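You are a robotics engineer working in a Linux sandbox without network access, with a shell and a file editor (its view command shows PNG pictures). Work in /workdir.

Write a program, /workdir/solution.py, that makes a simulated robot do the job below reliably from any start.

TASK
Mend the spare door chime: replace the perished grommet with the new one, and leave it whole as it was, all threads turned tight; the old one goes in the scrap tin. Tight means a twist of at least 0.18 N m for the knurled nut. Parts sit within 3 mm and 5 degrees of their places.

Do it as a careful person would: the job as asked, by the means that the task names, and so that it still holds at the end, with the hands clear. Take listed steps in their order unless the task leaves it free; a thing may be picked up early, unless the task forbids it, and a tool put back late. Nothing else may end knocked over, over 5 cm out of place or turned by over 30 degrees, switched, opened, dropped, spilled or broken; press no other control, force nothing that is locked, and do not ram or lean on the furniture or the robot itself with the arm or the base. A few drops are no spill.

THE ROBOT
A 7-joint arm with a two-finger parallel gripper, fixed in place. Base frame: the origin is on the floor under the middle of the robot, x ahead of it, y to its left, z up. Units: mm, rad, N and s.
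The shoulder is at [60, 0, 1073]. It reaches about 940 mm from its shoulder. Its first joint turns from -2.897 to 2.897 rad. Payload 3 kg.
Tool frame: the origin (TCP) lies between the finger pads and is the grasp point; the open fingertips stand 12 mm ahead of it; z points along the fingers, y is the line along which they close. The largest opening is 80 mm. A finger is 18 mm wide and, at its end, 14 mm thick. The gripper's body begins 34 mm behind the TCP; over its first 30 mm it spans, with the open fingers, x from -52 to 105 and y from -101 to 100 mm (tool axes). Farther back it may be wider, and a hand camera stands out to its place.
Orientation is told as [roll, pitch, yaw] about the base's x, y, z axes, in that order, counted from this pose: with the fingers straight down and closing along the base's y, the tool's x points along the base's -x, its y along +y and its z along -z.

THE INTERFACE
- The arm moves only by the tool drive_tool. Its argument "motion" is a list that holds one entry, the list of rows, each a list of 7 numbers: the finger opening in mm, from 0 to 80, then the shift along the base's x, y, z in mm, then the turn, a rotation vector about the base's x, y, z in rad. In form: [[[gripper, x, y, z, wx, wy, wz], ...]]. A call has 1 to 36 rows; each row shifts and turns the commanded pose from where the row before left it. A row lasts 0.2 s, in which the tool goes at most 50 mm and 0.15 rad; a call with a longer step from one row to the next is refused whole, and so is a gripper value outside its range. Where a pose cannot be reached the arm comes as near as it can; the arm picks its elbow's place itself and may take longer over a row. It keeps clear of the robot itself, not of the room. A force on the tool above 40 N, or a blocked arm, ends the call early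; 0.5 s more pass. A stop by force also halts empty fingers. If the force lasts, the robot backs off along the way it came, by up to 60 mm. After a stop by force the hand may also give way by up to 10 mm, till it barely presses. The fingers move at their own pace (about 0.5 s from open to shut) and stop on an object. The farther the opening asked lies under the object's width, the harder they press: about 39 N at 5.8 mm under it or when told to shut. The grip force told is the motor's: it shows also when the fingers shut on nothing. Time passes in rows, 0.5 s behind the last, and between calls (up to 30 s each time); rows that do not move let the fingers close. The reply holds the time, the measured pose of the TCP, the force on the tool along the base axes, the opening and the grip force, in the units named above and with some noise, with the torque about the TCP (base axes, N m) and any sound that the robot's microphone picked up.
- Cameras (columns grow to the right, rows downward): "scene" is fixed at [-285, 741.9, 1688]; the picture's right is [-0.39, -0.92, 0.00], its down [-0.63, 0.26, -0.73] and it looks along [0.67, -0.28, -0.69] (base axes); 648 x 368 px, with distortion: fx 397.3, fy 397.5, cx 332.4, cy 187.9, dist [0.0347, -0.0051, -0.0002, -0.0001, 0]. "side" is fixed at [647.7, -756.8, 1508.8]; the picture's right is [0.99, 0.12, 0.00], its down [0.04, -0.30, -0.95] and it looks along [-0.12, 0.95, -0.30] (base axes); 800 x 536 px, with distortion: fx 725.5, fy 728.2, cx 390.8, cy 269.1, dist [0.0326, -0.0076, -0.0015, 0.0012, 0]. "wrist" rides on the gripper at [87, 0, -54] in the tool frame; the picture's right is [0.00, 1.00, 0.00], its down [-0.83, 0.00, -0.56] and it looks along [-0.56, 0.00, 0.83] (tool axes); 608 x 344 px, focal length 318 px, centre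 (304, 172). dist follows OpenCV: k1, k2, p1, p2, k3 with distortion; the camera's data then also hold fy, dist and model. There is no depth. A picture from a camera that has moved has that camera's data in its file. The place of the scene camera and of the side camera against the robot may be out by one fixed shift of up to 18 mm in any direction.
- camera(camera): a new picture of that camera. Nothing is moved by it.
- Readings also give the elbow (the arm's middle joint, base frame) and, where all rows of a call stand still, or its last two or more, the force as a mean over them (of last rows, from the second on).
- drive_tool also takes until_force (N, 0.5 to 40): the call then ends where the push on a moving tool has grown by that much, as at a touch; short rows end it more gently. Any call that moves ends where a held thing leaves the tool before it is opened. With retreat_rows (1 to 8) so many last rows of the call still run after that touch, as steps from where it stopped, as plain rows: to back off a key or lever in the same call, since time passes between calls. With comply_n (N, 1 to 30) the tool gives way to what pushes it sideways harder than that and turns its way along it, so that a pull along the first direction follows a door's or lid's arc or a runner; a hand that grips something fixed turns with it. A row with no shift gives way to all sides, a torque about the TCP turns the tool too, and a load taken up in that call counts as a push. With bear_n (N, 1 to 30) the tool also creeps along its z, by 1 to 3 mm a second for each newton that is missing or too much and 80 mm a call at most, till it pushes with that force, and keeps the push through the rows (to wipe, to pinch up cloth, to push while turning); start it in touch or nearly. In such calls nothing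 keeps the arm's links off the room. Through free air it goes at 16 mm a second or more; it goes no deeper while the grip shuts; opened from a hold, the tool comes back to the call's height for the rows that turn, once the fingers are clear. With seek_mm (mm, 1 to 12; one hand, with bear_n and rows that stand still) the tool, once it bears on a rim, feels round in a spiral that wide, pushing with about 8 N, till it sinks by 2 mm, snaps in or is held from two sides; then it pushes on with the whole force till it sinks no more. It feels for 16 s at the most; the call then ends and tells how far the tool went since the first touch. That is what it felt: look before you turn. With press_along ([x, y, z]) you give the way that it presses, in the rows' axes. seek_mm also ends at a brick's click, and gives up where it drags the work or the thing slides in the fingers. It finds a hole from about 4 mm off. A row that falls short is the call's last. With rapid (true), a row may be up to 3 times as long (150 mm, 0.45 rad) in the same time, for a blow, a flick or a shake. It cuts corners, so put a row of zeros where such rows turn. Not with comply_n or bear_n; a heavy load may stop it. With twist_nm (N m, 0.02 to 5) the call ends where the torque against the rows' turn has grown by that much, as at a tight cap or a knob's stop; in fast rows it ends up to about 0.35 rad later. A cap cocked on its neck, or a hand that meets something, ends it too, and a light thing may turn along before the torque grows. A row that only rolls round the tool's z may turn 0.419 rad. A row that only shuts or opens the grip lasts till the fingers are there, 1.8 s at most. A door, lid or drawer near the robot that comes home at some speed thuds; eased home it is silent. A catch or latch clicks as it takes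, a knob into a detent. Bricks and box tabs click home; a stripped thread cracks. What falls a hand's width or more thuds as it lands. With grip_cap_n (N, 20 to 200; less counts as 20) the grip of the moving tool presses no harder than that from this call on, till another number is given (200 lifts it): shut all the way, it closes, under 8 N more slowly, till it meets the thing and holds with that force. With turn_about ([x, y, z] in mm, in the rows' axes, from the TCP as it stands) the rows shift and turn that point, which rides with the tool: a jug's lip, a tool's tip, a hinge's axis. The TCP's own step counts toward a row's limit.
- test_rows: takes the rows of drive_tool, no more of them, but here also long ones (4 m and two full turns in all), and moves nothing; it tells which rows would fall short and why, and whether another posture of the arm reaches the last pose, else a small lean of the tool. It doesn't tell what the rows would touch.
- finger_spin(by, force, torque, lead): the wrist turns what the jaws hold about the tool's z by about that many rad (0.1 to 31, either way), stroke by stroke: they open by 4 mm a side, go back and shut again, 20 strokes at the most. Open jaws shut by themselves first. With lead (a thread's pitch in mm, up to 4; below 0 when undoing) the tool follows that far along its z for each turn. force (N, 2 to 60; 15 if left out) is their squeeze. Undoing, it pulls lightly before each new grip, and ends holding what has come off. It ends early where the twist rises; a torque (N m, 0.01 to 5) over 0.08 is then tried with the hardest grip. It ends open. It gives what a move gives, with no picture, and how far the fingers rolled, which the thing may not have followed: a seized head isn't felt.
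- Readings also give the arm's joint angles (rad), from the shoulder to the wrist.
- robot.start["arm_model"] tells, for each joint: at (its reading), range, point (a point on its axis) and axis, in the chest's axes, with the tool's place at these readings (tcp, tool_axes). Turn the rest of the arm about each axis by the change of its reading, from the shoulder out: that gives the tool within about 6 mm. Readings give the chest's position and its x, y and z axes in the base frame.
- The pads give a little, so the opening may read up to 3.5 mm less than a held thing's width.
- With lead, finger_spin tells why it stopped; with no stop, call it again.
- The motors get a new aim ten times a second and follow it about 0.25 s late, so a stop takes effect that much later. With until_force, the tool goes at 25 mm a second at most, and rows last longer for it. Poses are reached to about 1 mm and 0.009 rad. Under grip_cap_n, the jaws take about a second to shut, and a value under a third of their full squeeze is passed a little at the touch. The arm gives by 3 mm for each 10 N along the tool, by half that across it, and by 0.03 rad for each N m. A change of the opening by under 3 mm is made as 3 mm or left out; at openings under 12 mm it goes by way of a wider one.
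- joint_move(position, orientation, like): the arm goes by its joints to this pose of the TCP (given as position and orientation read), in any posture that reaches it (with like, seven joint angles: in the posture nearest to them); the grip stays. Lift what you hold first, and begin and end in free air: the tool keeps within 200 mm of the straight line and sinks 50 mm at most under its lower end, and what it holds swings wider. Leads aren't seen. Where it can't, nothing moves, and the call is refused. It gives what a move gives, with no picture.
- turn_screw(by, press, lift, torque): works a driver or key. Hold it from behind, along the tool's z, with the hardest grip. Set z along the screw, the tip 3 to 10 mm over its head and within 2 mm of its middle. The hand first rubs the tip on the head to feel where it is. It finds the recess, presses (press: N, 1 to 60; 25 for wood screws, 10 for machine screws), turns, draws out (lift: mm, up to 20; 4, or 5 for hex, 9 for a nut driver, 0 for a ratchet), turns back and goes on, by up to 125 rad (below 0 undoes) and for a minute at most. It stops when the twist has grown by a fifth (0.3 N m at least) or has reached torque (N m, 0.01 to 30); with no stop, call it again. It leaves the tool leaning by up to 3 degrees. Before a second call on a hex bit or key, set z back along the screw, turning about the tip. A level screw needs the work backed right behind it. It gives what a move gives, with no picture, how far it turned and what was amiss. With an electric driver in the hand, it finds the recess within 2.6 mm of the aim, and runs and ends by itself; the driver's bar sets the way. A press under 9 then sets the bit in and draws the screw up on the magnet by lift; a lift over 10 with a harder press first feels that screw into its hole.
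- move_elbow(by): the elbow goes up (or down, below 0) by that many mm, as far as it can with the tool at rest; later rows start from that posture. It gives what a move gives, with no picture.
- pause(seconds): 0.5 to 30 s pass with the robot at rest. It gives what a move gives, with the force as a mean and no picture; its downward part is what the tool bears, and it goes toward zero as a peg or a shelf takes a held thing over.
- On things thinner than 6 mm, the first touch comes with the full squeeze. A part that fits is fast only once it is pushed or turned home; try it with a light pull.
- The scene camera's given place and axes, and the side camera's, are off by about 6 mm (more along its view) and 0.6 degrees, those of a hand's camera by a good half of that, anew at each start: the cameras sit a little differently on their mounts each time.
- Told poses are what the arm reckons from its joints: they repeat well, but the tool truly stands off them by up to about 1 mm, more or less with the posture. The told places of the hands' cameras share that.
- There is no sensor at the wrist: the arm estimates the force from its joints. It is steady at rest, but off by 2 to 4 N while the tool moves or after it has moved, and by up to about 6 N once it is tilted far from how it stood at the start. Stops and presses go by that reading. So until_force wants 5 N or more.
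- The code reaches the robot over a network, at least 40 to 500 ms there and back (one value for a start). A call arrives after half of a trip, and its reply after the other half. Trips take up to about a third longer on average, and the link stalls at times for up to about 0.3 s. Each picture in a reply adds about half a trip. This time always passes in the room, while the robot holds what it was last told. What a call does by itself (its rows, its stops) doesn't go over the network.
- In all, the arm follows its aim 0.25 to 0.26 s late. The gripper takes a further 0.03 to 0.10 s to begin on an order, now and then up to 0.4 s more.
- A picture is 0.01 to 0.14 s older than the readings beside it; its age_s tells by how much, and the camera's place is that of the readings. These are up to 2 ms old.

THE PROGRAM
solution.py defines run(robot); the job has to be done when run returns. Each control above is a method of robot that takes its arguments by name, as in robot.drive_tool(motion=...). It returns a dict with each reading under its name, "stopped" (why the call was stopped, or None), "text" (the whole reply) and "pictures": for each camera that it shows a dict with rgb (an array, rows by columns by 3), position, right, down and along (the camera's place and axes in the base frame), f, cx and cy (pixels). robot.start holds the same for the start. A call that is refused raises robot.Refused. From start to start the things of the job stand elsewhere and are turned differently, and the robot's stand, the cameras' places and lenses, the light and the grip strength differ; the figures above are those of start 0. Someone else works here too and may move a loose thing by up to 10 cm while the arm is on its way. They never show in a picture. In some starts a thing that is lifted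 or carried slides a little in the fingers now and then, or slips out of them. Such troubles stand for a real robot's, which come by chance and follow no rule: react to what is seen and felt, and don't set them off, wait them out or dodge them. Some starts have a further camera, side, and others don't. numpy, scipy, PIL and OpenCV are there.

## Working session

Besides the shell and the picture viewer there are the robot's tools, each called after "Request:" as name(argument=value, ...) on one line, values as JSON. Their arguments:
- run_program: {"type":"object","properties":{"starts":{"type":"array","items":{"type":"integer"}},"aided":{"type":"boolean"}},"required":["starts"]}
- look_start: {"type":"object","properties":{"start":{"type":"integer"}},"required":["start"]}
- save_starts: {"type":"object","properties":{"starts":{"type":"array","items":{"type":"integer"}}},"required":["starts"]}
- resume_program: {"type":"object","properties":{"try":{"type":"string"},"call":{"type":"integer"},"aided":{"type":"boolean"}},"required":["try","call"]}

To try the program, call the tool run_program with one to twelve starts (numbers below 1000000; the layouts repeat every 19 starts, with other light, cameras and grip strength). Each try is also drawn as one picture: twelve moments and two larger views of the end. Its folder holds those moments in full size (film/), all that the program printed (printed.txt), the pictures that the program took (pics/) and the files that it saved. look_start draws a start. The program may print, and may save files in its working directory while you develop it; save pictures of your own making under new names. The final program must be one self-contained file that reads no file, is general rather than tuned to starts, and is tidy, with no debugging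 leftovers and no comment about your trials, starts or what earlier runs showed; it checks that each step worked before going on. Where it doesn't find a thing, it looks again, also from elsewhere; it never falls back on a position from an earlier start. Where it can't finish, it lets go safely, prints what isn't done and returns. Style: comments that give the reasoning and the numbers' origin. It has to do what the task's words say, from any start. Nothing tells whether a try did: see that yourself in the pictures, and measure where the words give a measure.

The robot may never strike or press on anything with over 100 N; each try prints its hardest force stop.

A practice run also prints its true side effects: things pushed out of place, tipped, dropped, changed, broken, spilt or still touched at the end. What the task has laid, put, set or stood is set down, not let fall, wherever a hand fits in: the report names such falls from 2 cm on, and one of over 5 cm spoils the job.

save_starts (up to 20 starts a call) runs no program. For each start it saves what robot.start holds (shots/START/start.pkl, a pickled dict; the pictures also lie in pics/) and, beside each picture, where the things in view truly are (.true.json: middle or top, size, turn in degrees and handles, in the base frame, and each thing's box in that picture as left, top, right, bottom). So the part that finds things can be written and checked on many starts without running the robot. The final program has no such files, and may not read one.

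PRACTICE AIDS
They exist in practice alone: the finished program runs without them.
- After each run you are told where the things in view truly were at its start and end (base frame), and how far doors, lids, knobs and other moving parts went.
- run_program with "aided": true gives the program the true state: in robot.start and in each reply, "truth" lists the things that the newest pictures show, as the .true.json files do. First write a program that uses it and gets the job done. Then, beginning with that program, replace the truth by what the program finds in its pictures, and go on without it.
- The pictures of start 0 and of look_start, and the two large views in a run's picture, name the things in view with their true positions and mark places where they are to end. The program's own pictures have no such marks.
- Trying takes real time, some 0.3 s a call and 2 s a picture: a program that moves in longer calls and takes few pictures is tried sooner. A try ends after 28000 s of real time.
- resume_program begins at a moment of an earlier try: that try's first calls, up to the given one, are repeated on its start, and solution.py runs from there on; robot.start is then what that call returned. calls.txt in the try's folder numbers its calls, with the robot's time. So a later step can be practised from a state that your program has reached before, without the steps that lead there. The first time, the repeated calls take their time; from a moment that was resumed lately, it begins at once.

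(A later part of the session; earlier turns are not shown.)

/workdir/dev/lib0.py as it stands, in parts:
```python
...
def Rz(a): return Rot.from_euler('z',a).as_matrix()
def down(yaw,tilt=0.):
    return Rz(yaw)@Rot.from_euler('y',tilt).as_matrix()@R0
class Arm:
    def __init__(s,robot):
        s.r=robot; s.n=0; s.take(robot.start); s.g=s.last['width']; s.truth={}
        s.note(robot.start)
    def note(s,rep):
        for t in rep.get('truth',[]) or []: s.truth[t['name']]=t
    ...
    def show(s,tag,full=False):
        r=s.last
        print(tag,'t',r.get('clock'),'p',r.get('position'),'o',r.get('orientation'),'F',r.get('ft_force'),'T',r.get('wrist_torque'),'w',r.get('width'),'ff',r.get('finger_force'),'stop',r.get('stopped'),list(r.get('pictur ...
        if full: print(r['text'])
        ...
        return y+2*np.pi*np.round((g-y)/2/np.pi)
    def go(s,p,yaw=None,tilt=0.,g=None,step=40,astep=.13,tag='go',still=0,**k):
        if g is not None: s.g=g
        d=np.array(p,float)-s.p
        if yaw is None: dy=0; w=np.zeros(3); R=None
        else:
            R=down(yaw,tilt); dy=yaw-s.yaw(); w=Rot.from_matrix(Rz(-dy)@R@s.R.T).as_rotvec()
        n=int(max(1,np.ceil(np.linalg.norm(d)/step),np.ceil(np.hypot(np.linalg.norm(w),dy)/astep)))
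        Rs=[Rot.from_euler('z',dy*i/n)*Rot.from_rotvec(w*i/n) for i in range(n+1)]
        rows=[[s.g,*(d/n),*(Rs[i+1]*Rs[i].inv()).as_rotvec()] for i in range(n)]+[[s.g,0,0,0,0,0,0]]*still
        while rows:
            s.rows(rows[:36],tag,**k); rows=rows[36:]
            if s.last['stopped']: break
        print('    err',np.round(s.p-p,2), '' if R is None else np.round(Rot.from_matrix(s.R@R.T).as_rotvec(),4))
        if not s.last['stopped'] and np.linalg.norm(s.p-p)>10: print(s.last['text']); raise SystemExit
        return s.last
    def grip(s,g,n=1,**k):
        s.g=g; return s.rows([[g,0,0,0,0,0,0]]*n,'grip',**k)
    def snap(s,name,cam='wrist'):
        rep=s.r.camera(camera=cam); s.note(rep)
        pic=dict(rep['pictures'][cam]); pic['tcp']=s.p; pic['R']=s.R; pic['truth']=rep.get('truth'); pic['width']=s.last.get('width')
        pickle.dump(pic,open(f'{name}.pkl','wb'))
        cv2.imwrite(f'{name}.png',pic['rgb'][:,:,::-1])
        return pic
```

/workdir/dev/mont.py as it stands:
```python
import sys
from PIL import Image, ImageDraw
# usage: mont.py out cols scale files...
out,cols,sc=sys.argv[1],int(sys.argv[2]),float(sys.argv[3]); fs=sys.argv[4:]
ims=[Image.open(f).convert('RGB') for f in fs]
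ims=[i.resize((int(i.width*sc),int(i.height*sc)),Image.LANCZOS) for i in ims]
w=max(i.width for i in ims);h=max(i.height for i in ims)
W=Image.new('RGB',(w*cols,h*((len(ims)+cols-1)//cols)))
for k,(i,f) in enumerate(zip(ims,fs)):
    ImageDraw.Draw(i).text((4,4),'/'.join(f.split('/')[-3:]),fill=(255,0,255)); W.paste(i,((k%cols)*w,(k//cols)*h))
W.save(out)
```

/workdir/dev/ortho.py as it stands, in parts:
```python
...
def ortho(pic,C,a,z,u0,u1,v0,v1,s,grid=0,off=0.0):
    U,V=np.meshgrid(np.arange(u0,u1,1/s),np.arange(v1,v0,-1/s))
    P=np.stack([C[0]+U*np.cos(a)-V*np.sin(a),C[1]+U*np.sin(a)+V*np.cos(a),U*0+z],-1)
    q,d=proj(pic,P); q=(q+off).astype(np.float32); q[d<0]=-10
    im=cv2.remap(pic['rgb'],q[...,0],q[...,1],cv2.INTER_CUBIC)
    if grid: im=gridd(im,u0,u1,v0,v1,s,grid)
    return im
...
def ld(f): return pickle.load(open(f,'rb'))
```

View /tmp/a.png

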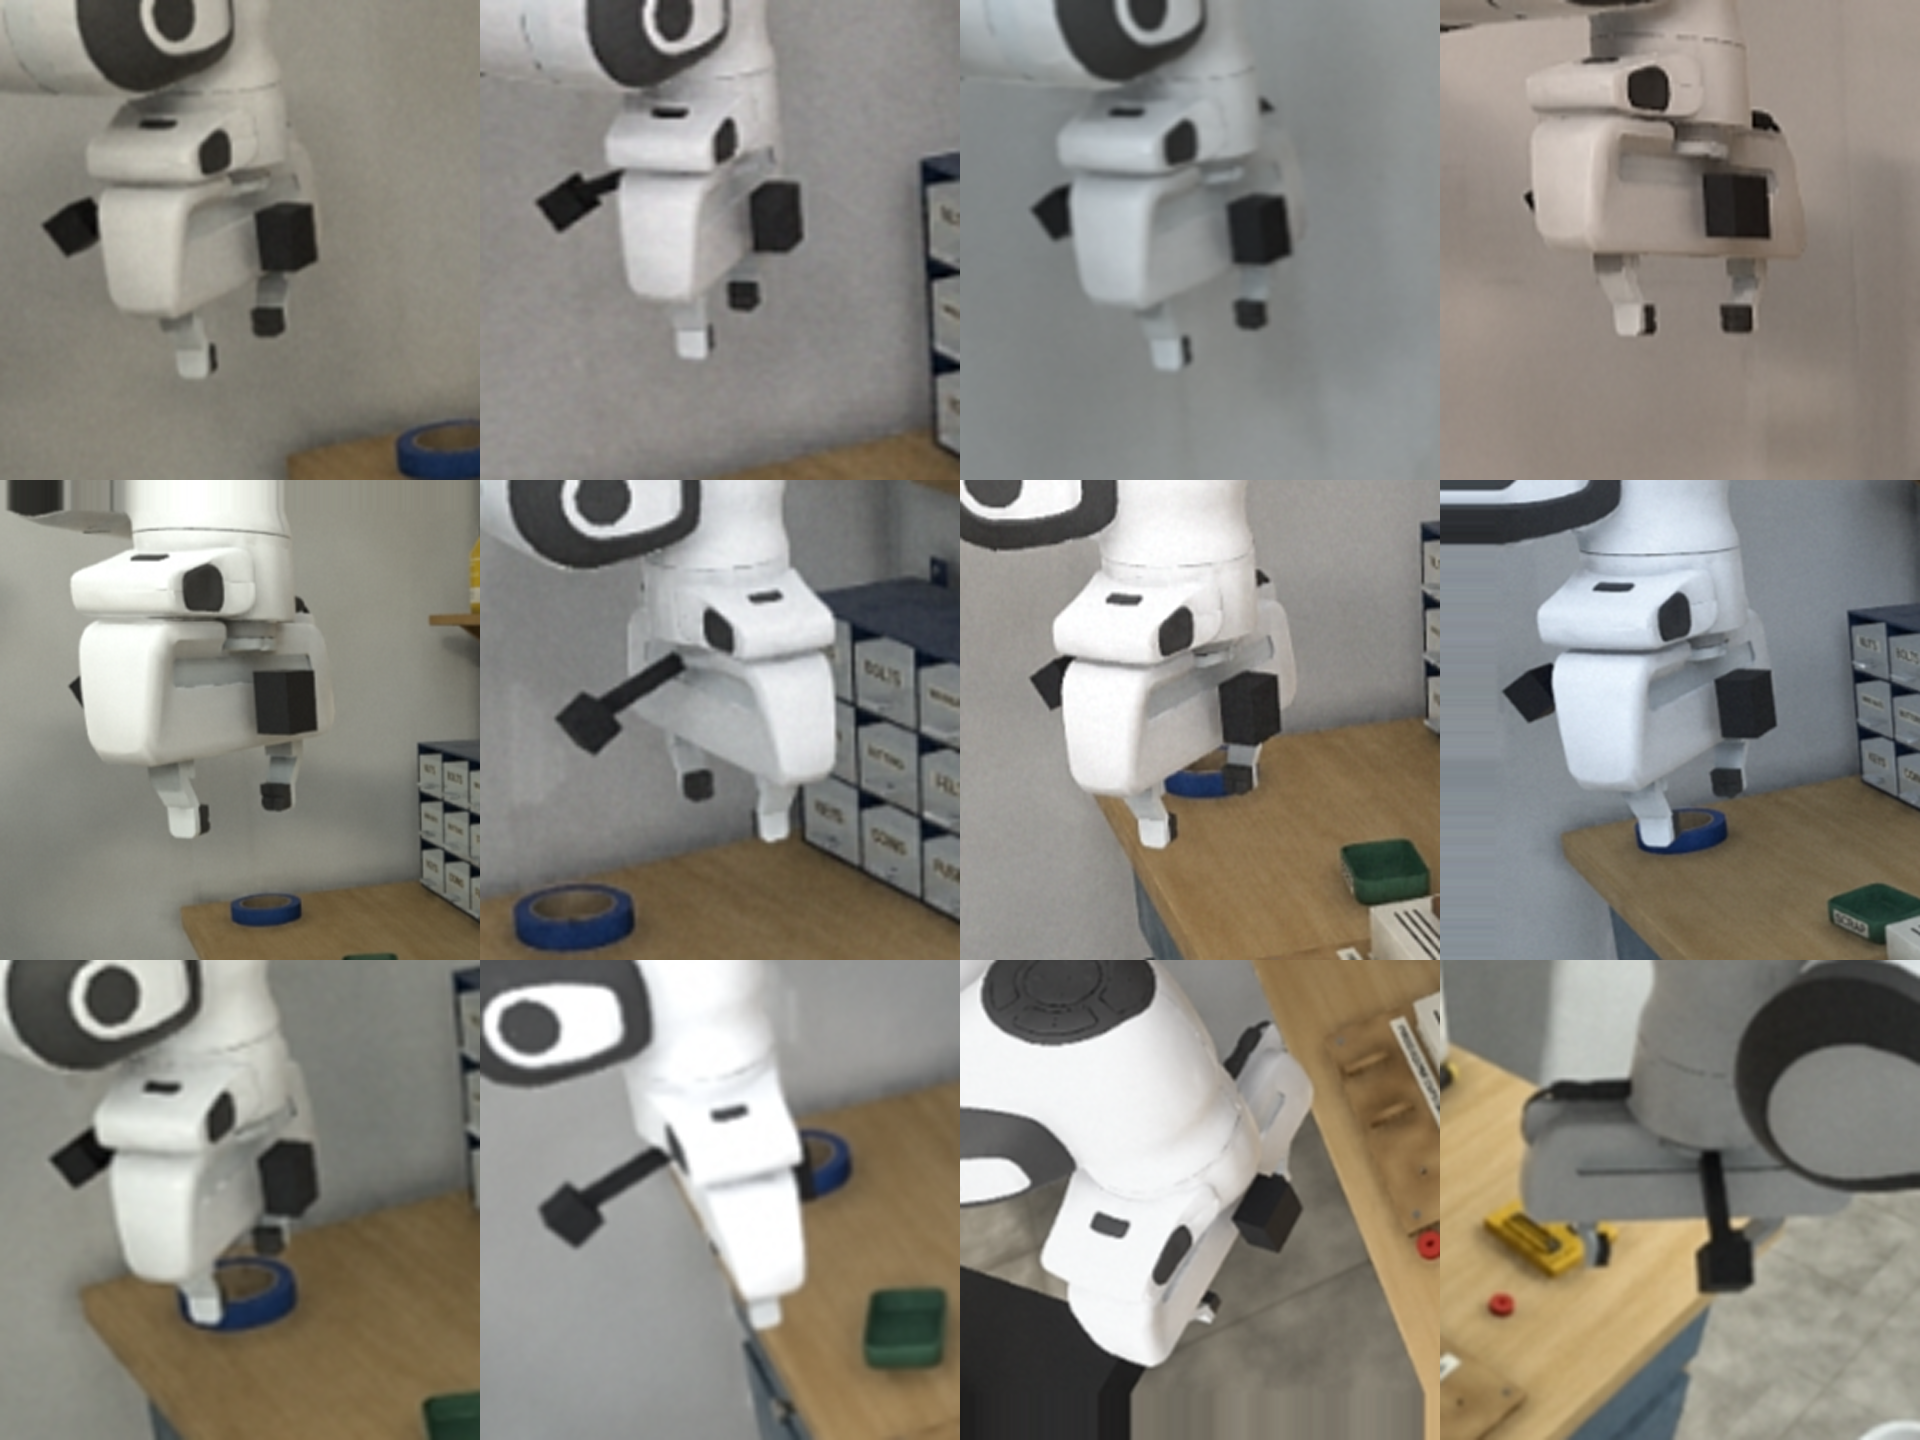

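View /tmp/b.png

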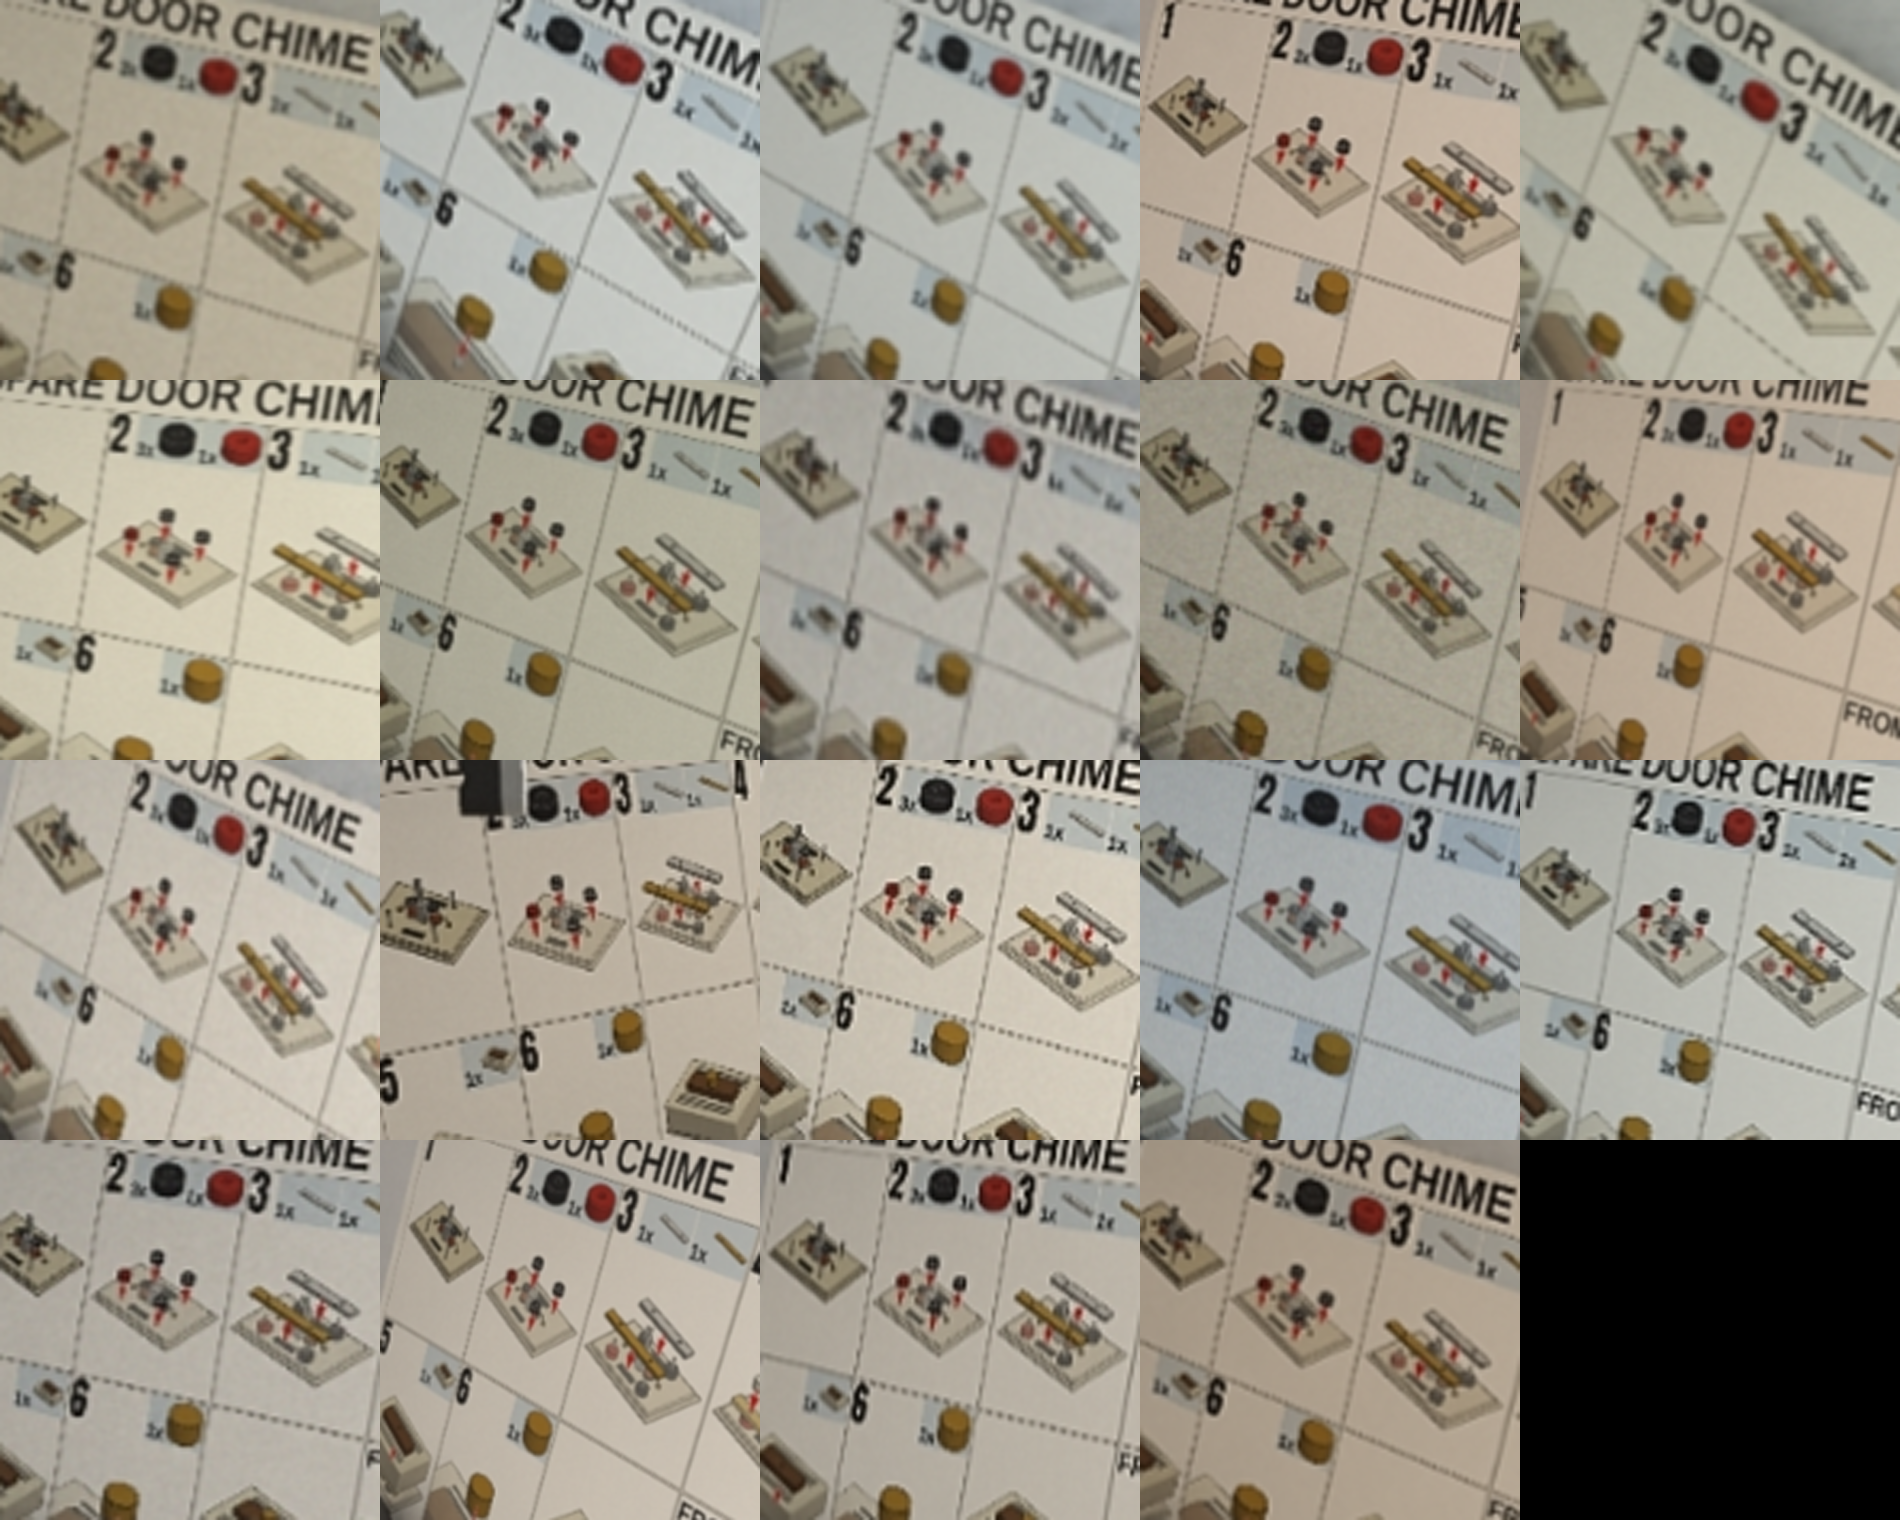

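```bash
cd /workdir/dev; cat ../runs/005_start0/calls.txt | tail -24 | tr '\n' ';'; grep -m1 "stopped in row" ../runs/005_start0/printed.txt; python3 - <<'EOF'
s=open('lib0.py').read()
old=s[s.index("    def go(s"):s.index("    def grip(s")]
new='''    def sync(s): s.cp=s.p.copy(); s.cR=s.R.copy()
    def go(s,p,yaw=None,tilt=0.,g=None,step=40,astep=.13,tag='go',still=0,**k):
        if g is not None: s.g=g
        p=np.array(p,float); d=p-s.cp
        if yaw is None: dy=0; w=np.zeros(3); R=s.cR
        else:
            R=down(yaw,tilt); dy=yaw-s.yaw(); w=Rot.from_matrix(Rz(-dy)@R@s.cR.T).as_rotvec()
        n=int(max(1,np.ceil(np.linalg.norm(d)/step),np.ceil(np.hypot(np.linalg.norm(w),dy)/astep)))
        Rs=[Rot.from_euler('z',dy*i/n)*Rot.from_rotvec(w*i/n) for i in range(n+1)]
        rows=[[s.g,*(d/n),*(Rs[i+1]*Rs[i].inv()).as_rotvec()] for i in range(n)]+[[s.g,0,0,0,0,0,0]]*still
        p0=s.cp
        while rows:
            s.rows(rows[:36],tag,**k); rows=rows[36:]
            if s.last['stopped']: break
        s.cp=p; s.cR=R
        if s.last['stopped']:
            e=d/np.linalg.norm(d); s.cp=p0+e*((s.p-p0)@e)
        print('    err',np.round(s.p-s.cp,2), np.round(Rot.from_matrix(s.R@R.T).as_rotvec(),4))
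        if not s.last['stopped'] and np.linalg.norm(s.p-p)>10: print(s.last['text']); raise SystemExit
        return s.last
'''
s=s.replace(old,new).replace("s.note(robot.start)","s.note(robot.start); s.sync()")
s=s.replace("r.get('stopped'),list(r.get('pictures',{})))","(r.get('stopped') or '')[:60], [l for l in r['text'].split('\\n') if 'sound' in l or 'heard' in l or 'click' in l or 'thud' in l])")
open('lib0.py','w').write(s)
EOF
cat > e4.py <<'EOF'
def run(robot):
    A=Arm(robot); A.g=80
    C=np.array([440.6,582.0,0.]); a=np.radians(-45)
    u=np.array([np.cos(a),np.sin(a),0]); v=np.array([-np.sin(a),np.cos(a),0]); Z=np.array([0,0,1.])
    P=lambda x,y,z: C+u*x+v*y+Z*z
    yaw=a+np.pi/2
    def tr(*names):
        for t in A.r.camera(camera='wrist')['truth']:
            if t['name'] in names: print('   ',t['name'],t['centre'],t['yaw'],t['tilt'])
    for i,(x,xs) in enumerate(((-46,40),(46,110))):
        A.go(P(x,-42,1000),yaw,g=34)
        A.go(P(x,-42,970)); A.snap(f'c{i}a')
        A.go(P(x,-42,953),step=5)
        A.grip(0,3); A.snap(f'c{i}b')
        for k in range(6):
            A.go(A.cp+Z*1.5,step=1)
        print(A.last['text'])
        A.go(P(x,-42,975),step=8); A.snap(f'c{i}c'); tr('keeper cap')
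        A.go(P(xs,-140,975)); A.go(P(xs,-140,935))
        A.go(P(xs,-140,915),step=3,until_force=5); A.grip(34); A.go(P(xs,-140,990))
    A.go(P(0,-42,1000),yaw,g=80); A.snap('d1')
    A.go(P(-46,-42,970),yaw,g=60); A.snap('d2')
    A.go(P(-46,-42,1000),yaw,g=80)
    A.go(P(0,-42,1000),a,g=27); A.snap('d3')
    A.go(P(0,-42,975),a); 
    A.go(P(0,-42,944),step=3,until_force=5); print(A.last['text']); A.snap('d4'); A.snap('s1','side')
    A.go(P(0,-42,975))
    for x in (-15,-20,-25):
        A.go(P(x,-42,975)); A.go(P(x,-42,960))
        A.go(P(x,-42,945),step=3,until_force=5); A.go(P(x,-42,975))
    A.go(P(0,-42,1000))
EOF
cat lib0.py e4.py > ../solution.py
```

```text
33 220.0 s drive_tool;34 220.2 s camera;35 222.5 s drive_tool;36 222.7 s camera;37 225.5 s drive_tool;38 225.7 s camera;39 225.9 s camera;40 229.3 s drive_tool;41 229.5 s camera;42 231.1 s drive_tool;43 232.8 s drive_tool;44 233.9 s drive_tool;45 234.1 s camera;46 235.5 s drive_tool;47 237.4 s drive_tool;48 237.5 s camera;49 239.1 s drive_tool;50 239.3 s camera;51 242.7 s drive_tool;52 242.9 s camera;53 248.5 s drive_tool;54 248.6 s camera;55 251.8 s drive_tool;56 252.0 s camera;go t 206.4 p [388.1, 373.3, 921.8] o [0.0, -0.003, 0.784] F [-0.5, -0.3, 0.9] T [-0.1, -0.04, 0.02] w 25.3 ff 23.2 stop stopped in row 5: the force on the tool changed by as much as was asked; the commanded pose now lies on the row's line, as far along as the tool got []
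```

Request:
resume_program(try="005_start0", call=47, aided=true)

```text
start 0: the program ran to its end; ended at 306 s after 65 calls; force stops 0; side effects: none; picture: runs/006_start0/film.png
truly, at the start (base frame, mm): new grommet middle [338.0, 516.0, 917.0], turned 113.0 degrees; chime cover middle [441.0, 582.0, 945.0], turned -45.0 degrees; knurled nut middle [441.0, 582.0, 984.0], turned -45.0 degrees; chime scrap top [189.0, 696.0, 904.0], turned -24.0 degrees; scrap tin middle [189.0, 696.0, 914.0], turned -24.0 degrees
truly, at the end (base frame, mm): new grommet middle [338.0, 516.0, 917.0], turned 113.0 degrees; grommet middle [443.0, 520.0, 928.0], turned -45.0 degrees; grommet middle [443.0, 639.0, 928.0], turned -45.0 degrees; grommet middle [497.0, 585.0, 928.0], turned -45.0 degrees; long tone bar middle [411.0, 552.0, 936.0], turned -45.0 degrees; short tone bar middle [470.0, 612.0, 936.0], turned -45.0 degrees; chime cover middle [607.0, 456.0, 930.0], turned 45.0 degrees; keeper cap middle [370.0, 455.0, 919.0], turned -45.0 degrees; keeper cap middle [420.0, 405.0, 920.0], turned -45.0 degrees; keeper cap middle [443.0, 639.0, 946.0], turned -45.0 degrees; keeper cap middle [497.0, 585.0, 946.0], turned -45.0 degrees; knurled nut middle [389.0, 373.0, 909.0], turned 135.0 degrees; perished grommet middle [378.0, 585.0, 928.0], turned -45.0 degrees; chime scrap top [189.0, 696.0, 904.0], turned -24.0 degrees; torch middle [515.0, 798.0, 922.0], turned -155.0 degrees; scrap tin middle [189.0, 696.0, 914.0], turned -24.0 degrees
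truly, parts that move: battery tester spring contact slides from 0 (shut) to 6 (open) mm: -0 at the start, -0 to -0 on the way, -0 at the end; workbench right drawer slides from 0 (shut) to 370 (open) mm: 0 at the start, 0 to 0 on the way, 0 at the end; battery tester button slides from 0 (shut) to 2 (open) mm: -0 at the start, -0 to -0 on the way, -0 at the end; faucet drawer of the organizer slides from 0 (shut) to 110 (open) mm: 0 at the start, 0 to 0 on the way, 0 at the end; spare drawer of the organizer slides from 0 (shut) to 110 (open) mm: 0 at the start, 0 to 0 on the way, 0 at the end; anchors drawer of the organizer slides from 0 (shut) to 110 (open) mm: 0 at the start, 0 to 0 on the way, 0 at the end
 552.5, 974.9] o [0.007, 0.005, -0.779] F [-0.5, 1.7, -1.9] T [-0.19, -0.03, -0.01] w 26.9 ff 0.1 stop  []
    err [ 0.4  0.2 -0.1] [ 0.0085 -0.0014  0.0064]
go t 292.8 p [400.9, 563.2, 975.0] o [0.005, 0.005, -0.78] F [0.5, 0.2, -1.1] T [-0.11, 0.06, -0.25] w 26.9 ff 0.0 stop  []
    err [0.61 0.29 0.  ] [0.0071 0.     0.0054]
go t 293.7 p [400.5, 563.4, 960.5] o [0.007, 0.005, -0.78] F [-0.2, 1.2, -1.5] T [-0.23, -0.07, -0.06] w 26.9 ff 0.0 stop  []
    err [0.21 0.49 0.5 ] [ 0.0085 -0.0014  0.0054]
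go t 295.6 p [400.6, 563.6, 948.6] o [0.007, 0.005, -0.78] F [-1.0, 0.0, 1.6] T [-0.12, -0.09, -0.07] w 26.9 ff 0.1 stop stopped in row 5: the force on the tool changed by as much a []
    err [0.31 0.69 0.  ] [ 0.0085 -0.0014  0.0054]
go t 296.4 p [400.6, 563.2, 975.0] o [0.005, 0.005, -0.78] F [-0.2, 1.0, -1.9] T [-0.29, -0.01, -0.04] w 26.9 ff 0.0 stop  []
    err [0.31 0.29 0.  ] [0.0071 0.     0.0054]
go t 297.4 p [396.6, 567.0, 975.2] o [0.005, 0.005, -0.78] F [1.2, 0.5, -1.1] T [-0.11, -0.1, -0.09] w 26.9 ff 0.0 stop  []
    err [-0.16  0.56  0.2 ] [0.0071 0.     0.0054]
go t 298.2 p [396.7, 567.0, 960.4] o [0.005, 0.005, -0.78] F [0.0, 0.9, -0.3] T [-0.11, -0.05, -0.07] w 26.9 ff 0.1 stop  []
    err [-0.06  0.56  0.4 ] [0.0071 0.     0.0054]
go t 299.9 p [396.5, 567.2, 945.3] o [0.007, 0.005, -0.778] F [-0.9, 0.9, 0.9] T [-0.13, -0.14, 0.12] w 26.9 ff 0.2 stop  []
    err [-0.26  0.76  0.3 ] [ 0.0085 -0.0014  0.0074]
go t 300.8 p [396.8, 566.7, 974.5] o [0.006, 0.005, -0.778] F [-0.4, 1.4, -1.7] T [-0.09, 0.02, -0.09] w 26.9 ff 0.0 stop  []
    err [ 0.04  0.26 -0.5 ] [ 0.0078 -0.0007  0.0074]
go t 301.7 p [392.8, 570.3, 975.4] o [0.005, 0.005, -0.78] F [0.6, 0.6, -1.2] T [-0.07, -0.16, -0.08] w 26.9 ff 0.0 stop  []
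    err [-0.42  0.32  0.4 ] [0.0071 0.     0.0054]
go t 302.6 p [393.0, 570.4, 960.1] o [0.005, 0.005, -0.78] F [0.0, 1.4, 0.2] T [-0.13, -0.03, -0.06] w 26.9 ff 0.1 stop  []
    err [-0.22  0.42  0.1 ] [0.0071 0.     0.0054]
go t 304.3 p [393.1, 570.3, 944.6] o [0.005, 0.005, -0.78] F [0.1, 2.1, 1.6] T [-0.36, -0.07, 0.07] w 26.9 ff 0.1 stop  []
    err [-0.12  0.32 -0.4 ] [0.0071 0.     0.0054]
go t 305.2 p [392.8, 570.3, 974.6] o [0.005, 0.005, -0.78] F [0.3, 1.0, -1.5] T [-0.02, 0.03, -0.03] w 26.9 ff 0.1 stop  []
    err [-0.42  0.32 -0.4 ] [0.0071 0.     0.0054]
go t 306.1 p [410.9, 552.4, 999.5] o [0.005, 0.007, -0.779] F [-0.2, 1.0, -0.3] T [-0.17, 0.0, -0.07] w 26.9 ff 0.1 stop  []
    err [-0.   0.1 -0.5] [0.0085 0.0014 0.0064]
```

```bash
cd /workdir/runs/006_start0; cut -c1-200 printed.txt | sed -e 's/ o \[[^]]*\]//' | grep -v "^    err" | head -105; python3 ../../dev/mont.py /tmp/a.png 3 1.05 c0?.png c1?.png d[1-4].png
```

```text
go t 239.0 p [378.2, 585.1, 1000.2] F [0.8, 0.5, -1.0] T [-0.05, 0.1, 0.05] w 33.6 ff 0.0 stop  []
go t 240.0 p [377.9, 585.3, 970.0] F [0.1, 0.0, -2.2] T [-0.01, 0.02, -0.1] w 33.6 ff 0.1 stop  []
go t 241.8 p [378.4, 585.0, 952.6] F [-0.4, 0.5, 0.3] T [-0.14, 0.06, -0.01] w 33.6 ff 0.0 stop  []
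grip t 243.3 p [377.9, 585.4, 952.8] F [-1.8, 2.1, 0.3] T [-0.07, 0.03, -0.08] w 16.0 ff 39.3 stop  []
go t 244.7 p [377.9, 585.5, 952.8] F [-2.2, 2.9, -3.2] T [-0.06, 0.02, -0.08] w 16.0 ff 39.5 stop  []
go t 245.8 p [377.9, 585.5, 952.8] F [-1.7, 3.6, -5.2] T [-0.04, 0.04, -0.08] w 16.0 ff 39.1 stop  []
go t 246.8 p [377.9, 585.5, 952.8] F [-1.1, 4.8, -8.7] T [-0.02, 0.01, -0.08] w 16.0 ff 38.8 stop  []
go t 247.9 p [377.9, 585.5, 952.8] F [-0.8, 5.5, -10.6] T [0.0, 0.0, -0.09] w 16.0 ff 39.0 stop  []
go t 249.1 p [377.7, 585.8, 952.9] F [-0.2, 6.8, -14.3] T [0.02, 0.01, -0.07] w 16.0 ff 38.8 stop  []
go t 250.9 p [377.5, 585.6, 963.5] F [0.7, 1.4, -2.3] T [-0.18, 0.04, -0.07] w 16.0 ff 39.1 stop  ['heard: pop']
clock: 250.9
position: [377.5, 585.6, 963.5]
orientation: [0.007, 0.003, 0.787]
ft_force: [0.7, 1.4, -2.3]
wrist_torque: [-0.18, 0.04, -0.07]
width: 16.0
finger_force: 39.1
joint angles: [0.698, 0.503, 0.435, 1.702, -0.236, 0.993, 0.429]
elbow: [204.0, 167.0, 1314.2]
joints allow a turn about the tool's z of: [1.745, -4.363]
chest position: [0.0, 0.0, 1073.1]
chest axes: [[1.0, 0.0, 0.0], [0.0, 1.0, 0.0], [0.0, 0.0, 1.0]]
heard: pop
go t 252.0 p [377.3, 585.4, 975.8] F [0.4, 1.0, -3.5] T [-0.02, -0.02, -0.2] w 16.0 ff 39.3 stop  []
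    keeper cap [378.0, 585.0, 970.0] -45.0 0
    keeper cap [443.0, 520.0, 946.0] -45.0 0
    keeper cap [443.0, 639.0, 946.0] -45.0 0
    keeper cap [497.0, 585.0, 946.0] -45.0 0
go t 254.1 p [369.2, 455.1, 975.9] F [-0.2, 1.8, -0.5] T [-0.18, 0.09, -0.08] w 16.0 ff 38.3 stop  []
go t 255.1 p [369.3, 455.4, 936.0] F [0.2, 1.5, -0.1] T [-0.22, 0.09, -0.03] w 16.0 ff 38.8 stop  []
go t 256.9 p [369.2, 456.0, 925.0] F [0.3, 1.0, 0.7] T [-0.01, 0.01, 0.1] w 16.0 ff 38.7 stop stopped in row 6: the force on the tool changed by as much a []
grip t 258.0 p [369.2, 456.0, 924.9] F [0.3, 1.0, 0.7] T [-0.02, 0.01, 0.12] w 34.2 ff 0.0 stop  []
go t 259.1 p [369.4, 455.6, 990.0] F [0.4, 1.2, -1.6] T [-0.21, 0.13, -0.07] w 34.2 ff 0.1 stop  []
go t 260.4 p [442.7, 520.7, 1000.3] F [0.0, 0.4, -0.4] T [-0.06, -0.13, -0.03] w 34.2 ff 0.0 stop  []
go t 262.0 p [444.0, 520.2, 969.6] F [0.9, 0.7, -1.0] T [-0.14, 0.07, 0.01] w 34.2 ff 0.0 stop  []
go t 263.8 p [443.5, 520.5, 953.2] F [0.7, 1.3, 0.1] T [-0.19, 0.0, 0.07] w 34.2 ff 0.0 stop  []
grip t 265.2 p [443.1, 520.9, 953.4] F [-0.9, 3.0, 0.1] T [-0.3, -0.07, 0.14] w 16.0 ff 38.8 stop  []
go t 266.6 p [443.1, 520.9, 953.4] F [0.1, 6.2, -2.6] T [-0.26, -0.08, 0.13] w 16.0 ff 39.1 stop  []
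go t 267.7 p [443.1, 520.9, 953.4] F [0.8, 7.3, -5.8] T [-0.27, -0.09, 0.13] w 16.0 ff 38.9 stop  []
go t 268.8 p [443.1, 520.9, 953.4] F [1.1, 7.9, -8.0] T [-0.24, -0.11, 0.12] w 16.0 ff 39.2 stop  []
go t 269.9 p [443.1, 520.9, 953.4] F [2.0, 9.2, -11.7] T [-0.23, -0.11, 0.14] w 16.0 ff 38.9 stop  []
go t 271.0 p [443.0, 520.9, 953.4] F [2.4, 9.7, -13.5] T [-0.2, -0.1, 0.13] w 16.0 ff 39.7 stop  []
go t 272.1 p [443.6, 520.1, 962.5] F [0.0, 1.1, -3.7] T [-0.22, 0.05, -0.22] w 16.0 ff 39.2 stop  ['heard: pop']
clock: 272.1
position: [443.6, 520.1, 962.5]
orientation: [0.005, 0.005, 0.787]
ft_force: [0.0, 1.1, -3.7]
wrist_torque: [-0.22, 0.05, -0.22]
width: 16.0
finger_force: 39.2
joint angles: [0.567, 0.438, 0.412, 1.796, -0.202, 0.955, 0.276]
elbow: [213.1, 137.2, 1327.0]
joints allow a turn about the tool's z of: [1.92, -4.363]
chest position: [0.0, 0.0, 1073.1]
chest axes: [[1.0, 0.0, 0.0], [0.0, 1.0, 0.0], [0.0, 0.0, 1.0]]
heard: pop
go t 273.2 p [443.3, 520.2, 975.6] F [-0.8, 1.5, -3.5] T [-0.16, -0.16, -0.05] w 16.0 ff 38.9 stop  []
    keeper cap [443.0, 519.0, 969.0] -45.0 0
    keeper cap [443.0, 639.0, 946.0] -45.0 0
    keeper cap [497.0, 585.0, 946.0] -45.0 0
go t 275.1 p [419.9, 405.3, 975.3] F [-0.4, 2.1, -0.1] T [-0.32, 0.01, -0.02] w 16.0 ff 39.2 stop  []
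go t 276.0 p [420.0, 405.9, 935.5] F [-0.5, 0.5, -1.2] T [-0.14, -0.06, 0.0] w 16.0 ff 39.5 stop  []
go t 277.7 p [419.9, 405.9, 926.7] F [-0.4, 1.1, 0.7] T [-0.2, -0.05, 0.04] w 16.0 ff 38.7 stop stopped in row 5: the force on the tool changed by as much a []
grip t 278.8 p [419.9, 405.9, 926.7] F [-0.4, 1.1, 0.4] T [-0.21, -0.05, 0.04] w 34.2 ff 0.0 stop  []
go t 279.9 p [419.2, 405.8, 989.6] F [-0.1, 1.1, -2.7] T [-0.26, 0.07, -0.06] w 34.2 ff 0.1 stop  []
go t 281.4 p [410.9, 553.1, 1000.0] F [-0.3, 0.1, -1.2] T [-0.25, -0.11, -0.08] w 80.0 ff 0.1 stop  []
go t 282.7 p [378.9, 585.2, 969.1] F [0.2, -0.2, -0.6] T [-0.07, 0.06, 0.02] w 60.2 ff 0.1 stop  []
go t 283.9 p [378.2, 585.3, 999.8] F [-0.2, 1.0, -1.6] T [-0.08, -0.02, -0.02] w 80.0 ff 0.0 stop  []
go t 287.2 p [411.0, 552.4, 1000.5] F [-1.3, 1.6, -1.1] T [-0.18, -0.13, -0.01] w 26.9 ff 0.0 stop  []
go t 288.4 p [411.4, 552.7, 975.7] F [-0.3, -0.1, -1.0] T [-0.04, 0.08, -0.04] w 26.9 ff 0.3 stop  []
go t 290.5 p [411.0, 552.5, 959.4] F [-0.6, 0.1, -0.8] T [-0.01, 0.02, 0.07] w 26.9 ff 0.1 stop stopped in row 7: the force on the tool changed by as much a []
clock: 290.5
position: [411.0, 552.5, 959.4]
orientation: [0.005, 0.005, -0.78]
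ft_force: [-0.6, 0.1, -0.8]
wrist_torque: [-0.01, 0.02, 0.07]
width: 26.9
finger_force: 0.1
joint angles: [0.817, 0.438, 0.211, 1.772, -0.105, 0.935, 1.85]
elbow: [189.0, 162.8, 1324.9]
joints allow a turn about the tool's z of: [0.349, -5.934]
chest position: [0.0, 0.0, 1073.1]
chest axes: [[1.0, 0.0, 0.0], [0.0, 1.0, 0.0], [0.0, 0.0, 1.0]]
stopped in row 7: the force on the tool changed by as much as was asked; the commanded pose now lies on the row's line, as far along as the tool got
go t 291.9 p [411.3, 552.5, 974.9] F [-0.5, 1.7, -1.9] T [-0.19, -0.03, -0.01] w 26.9 ff 0.1 stop  []
go t 292.8 p [400.9, 563.2, 975.0] F [0.5, 0.2, -1.1] T [-0.11, 0.06, -0.25] w 26.9 ff 0.0 stop  []
go t 293.7 p [400.5, 563.4, 960.5] F [-0.2, 1.2, -1.5] T [-0.23, -0.07, -0.06] w 26.9 ff 0.0 stop  []
go t 295.6 p [400.6, 563.6, 948.6] F [-1.0, 0.0, 1.6] T [-0.12, -0.09, -0.07] w 26.9 ff 0.1 stop stopped in row 5: the force on the tool changed by as much a []
go t 296.4 p [400.6, 563.2, 975.0] F [-0.2, 1.0, -1.9] T [-0.29, -0.01, -0.04] w 26.9 ff 0.0 stop  []
go t 297.4 p [396.6, 567.0, 975.2] F [1.2, 0.5, -1.1] T [-0.11, -0.1, -0.09] w 26.9 ff 0.0 stop  []
go t 298.2 p [396.7, 567.0, 960.4] F [0.0, 0.9, -0.3] T [-0.11, -0.05, -0.07] w 26.9 ff 0.1 stop  []
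go t 299.9 p [396.5, 567.2, 945.3] F [-0.9, 0.9, 0.9] T [-0.13, -0.14, 0.12] w 26.9 ff 0.2 stop  []
go t 300.8 p [396.8, 566.7, 974.5] F [-0.4, 1.4, -1.7] T [-0.09, 0.02, -0.09] w 26.9 ff 0.0 stop  []
go t 301.7 p [392.8, 570.3, 975.4] F [0.6, 0.6, -1.2] T [-0.07, -0.16, -0.08] w 26.9 ff 0.0 stop  []
go t 302.6 p [393.0, 570.4, 960.1] F [0.0, 1.4, 0.2] T [-0.13, -0.03, -0.06] w 26.9 ff 0.1 stop  []
go t 304.3 p [393.1, 570.3, 944.6] F [0.1, 2.1, 1.6] T [-0.36, -0.07, 0.07] w 26.9 ff 0.1 stop  []
go t 305.2 p [392.8, 570.3, 974.6] F [0.3, 1.0, -1.5] T [-0.02, 0.03, -0.03] w 26.9 ff 0.1 stop  []
go t 306.1 p [410.9, 552.4, 999.5] F [-0.2, 1.0, -0.3] T [-0.17, 0.0, -0.07] w 26.9 ff 0.1 stop  []
```

View /tmp/a.png

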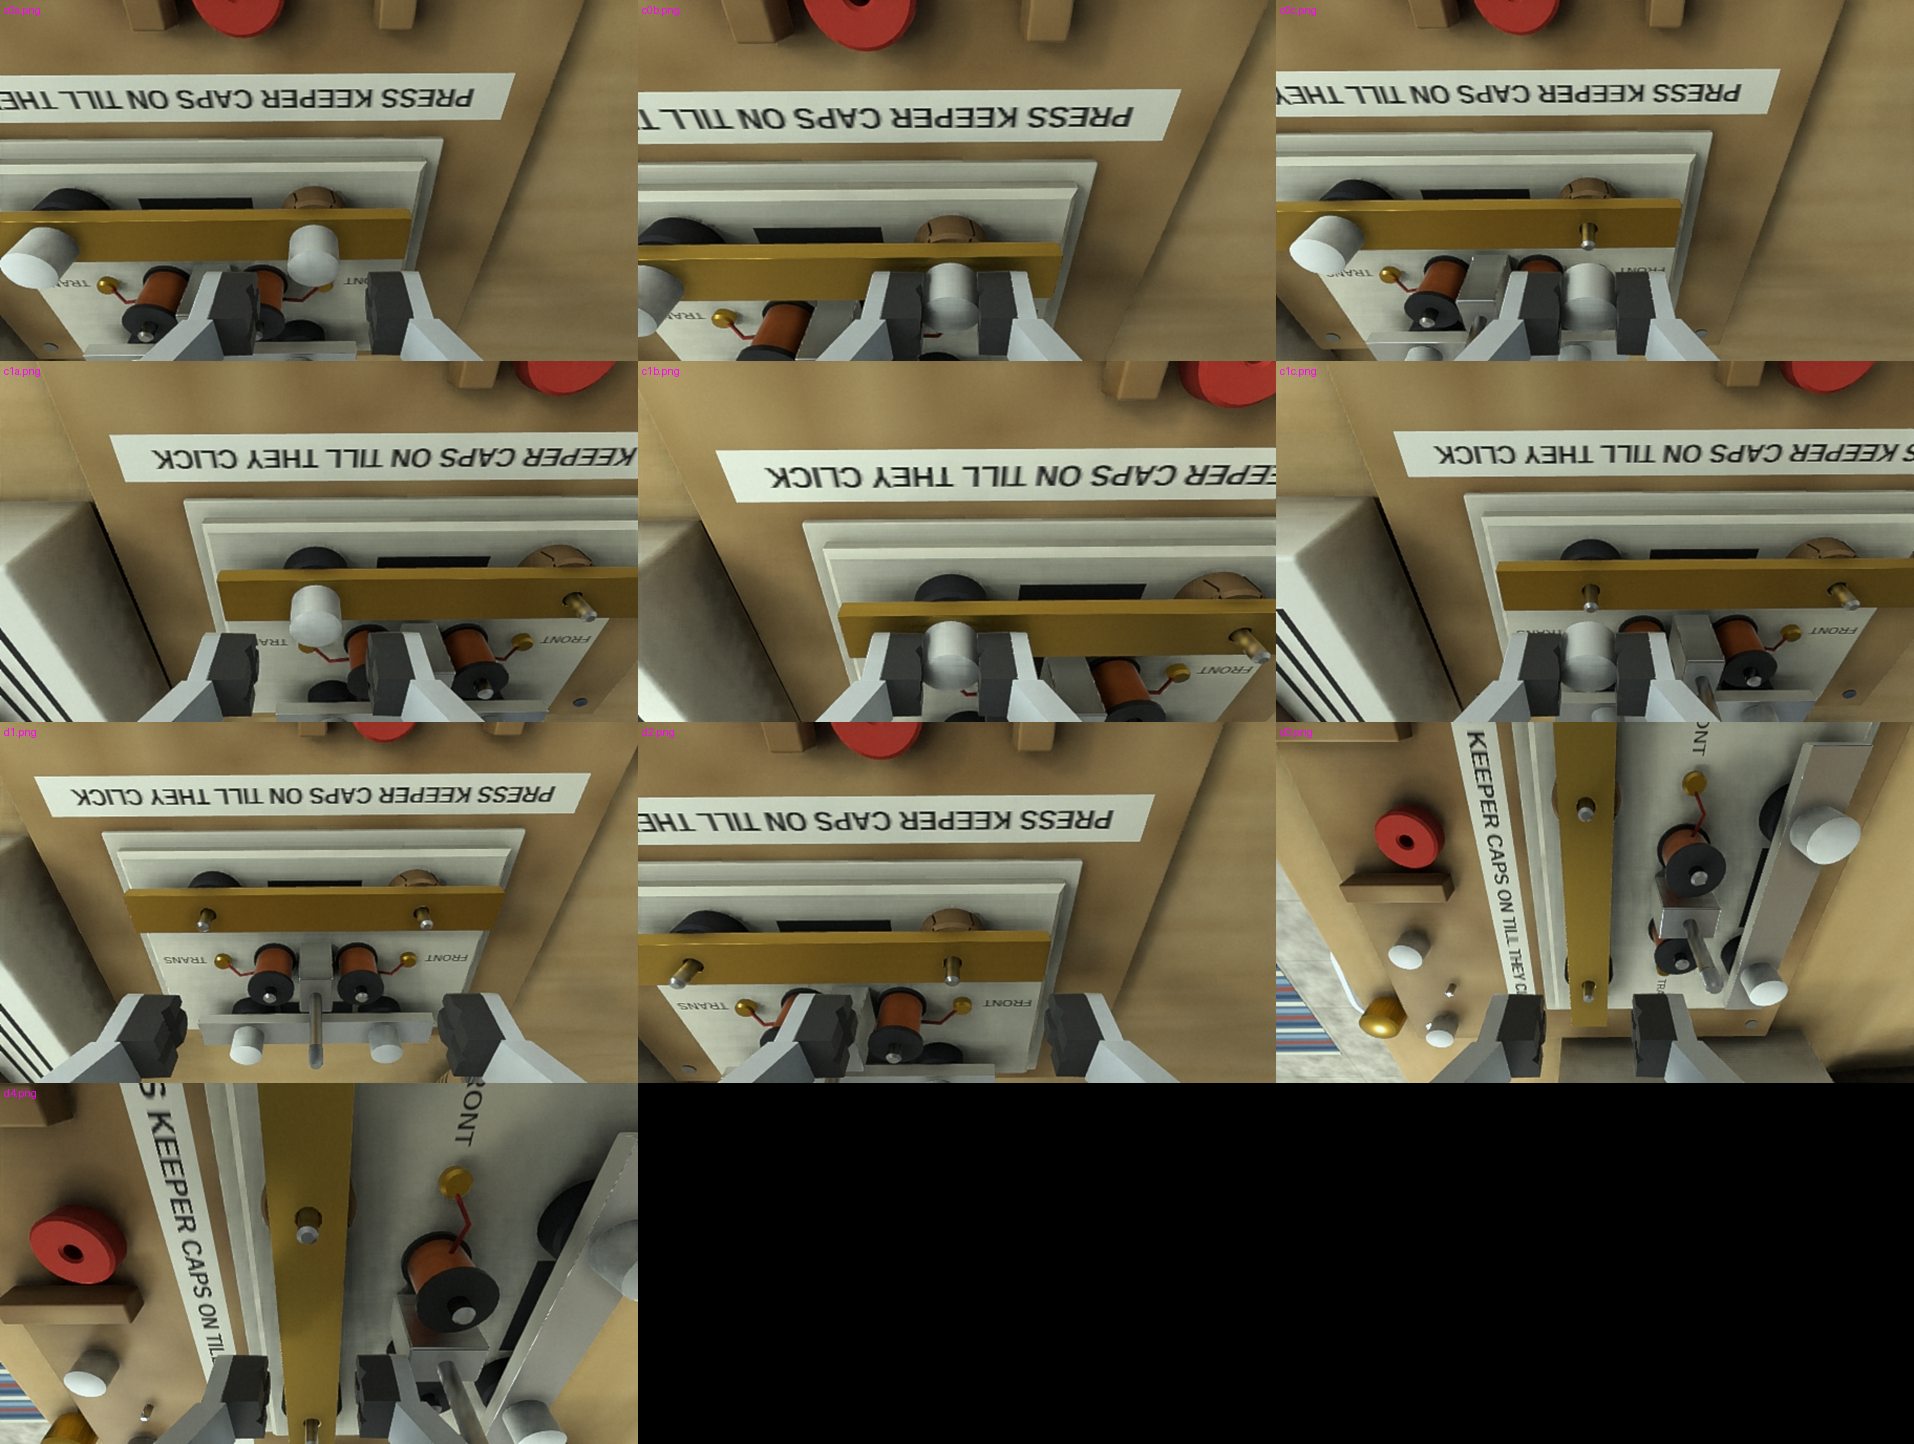

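```bash
cd /workdir/dev; python3 -c "
from ortho import *
a=np.radians(-45);C=(440.6,582)
A=ortho(ld('../runs/002_start0/v3.pkl'),C,a,961,-100,100,-75,75,4.8,10)
B=ortho(ld('../runs/002_start0/v5.pkl'),C,a,961,-100,100,-75,75,4.8,10)
D=ortho(ld('../runs/005_start0/b1.pkl'),C,a,912,-140,140,-175,100,4.8*200/280*2,10)[500:]
cv2.imwrite('/tmp/a.png',np.vstack([np.hstack([A,B]),D[:,:1920]])[:,:,::-1])
"
```

```text
(no output)
```

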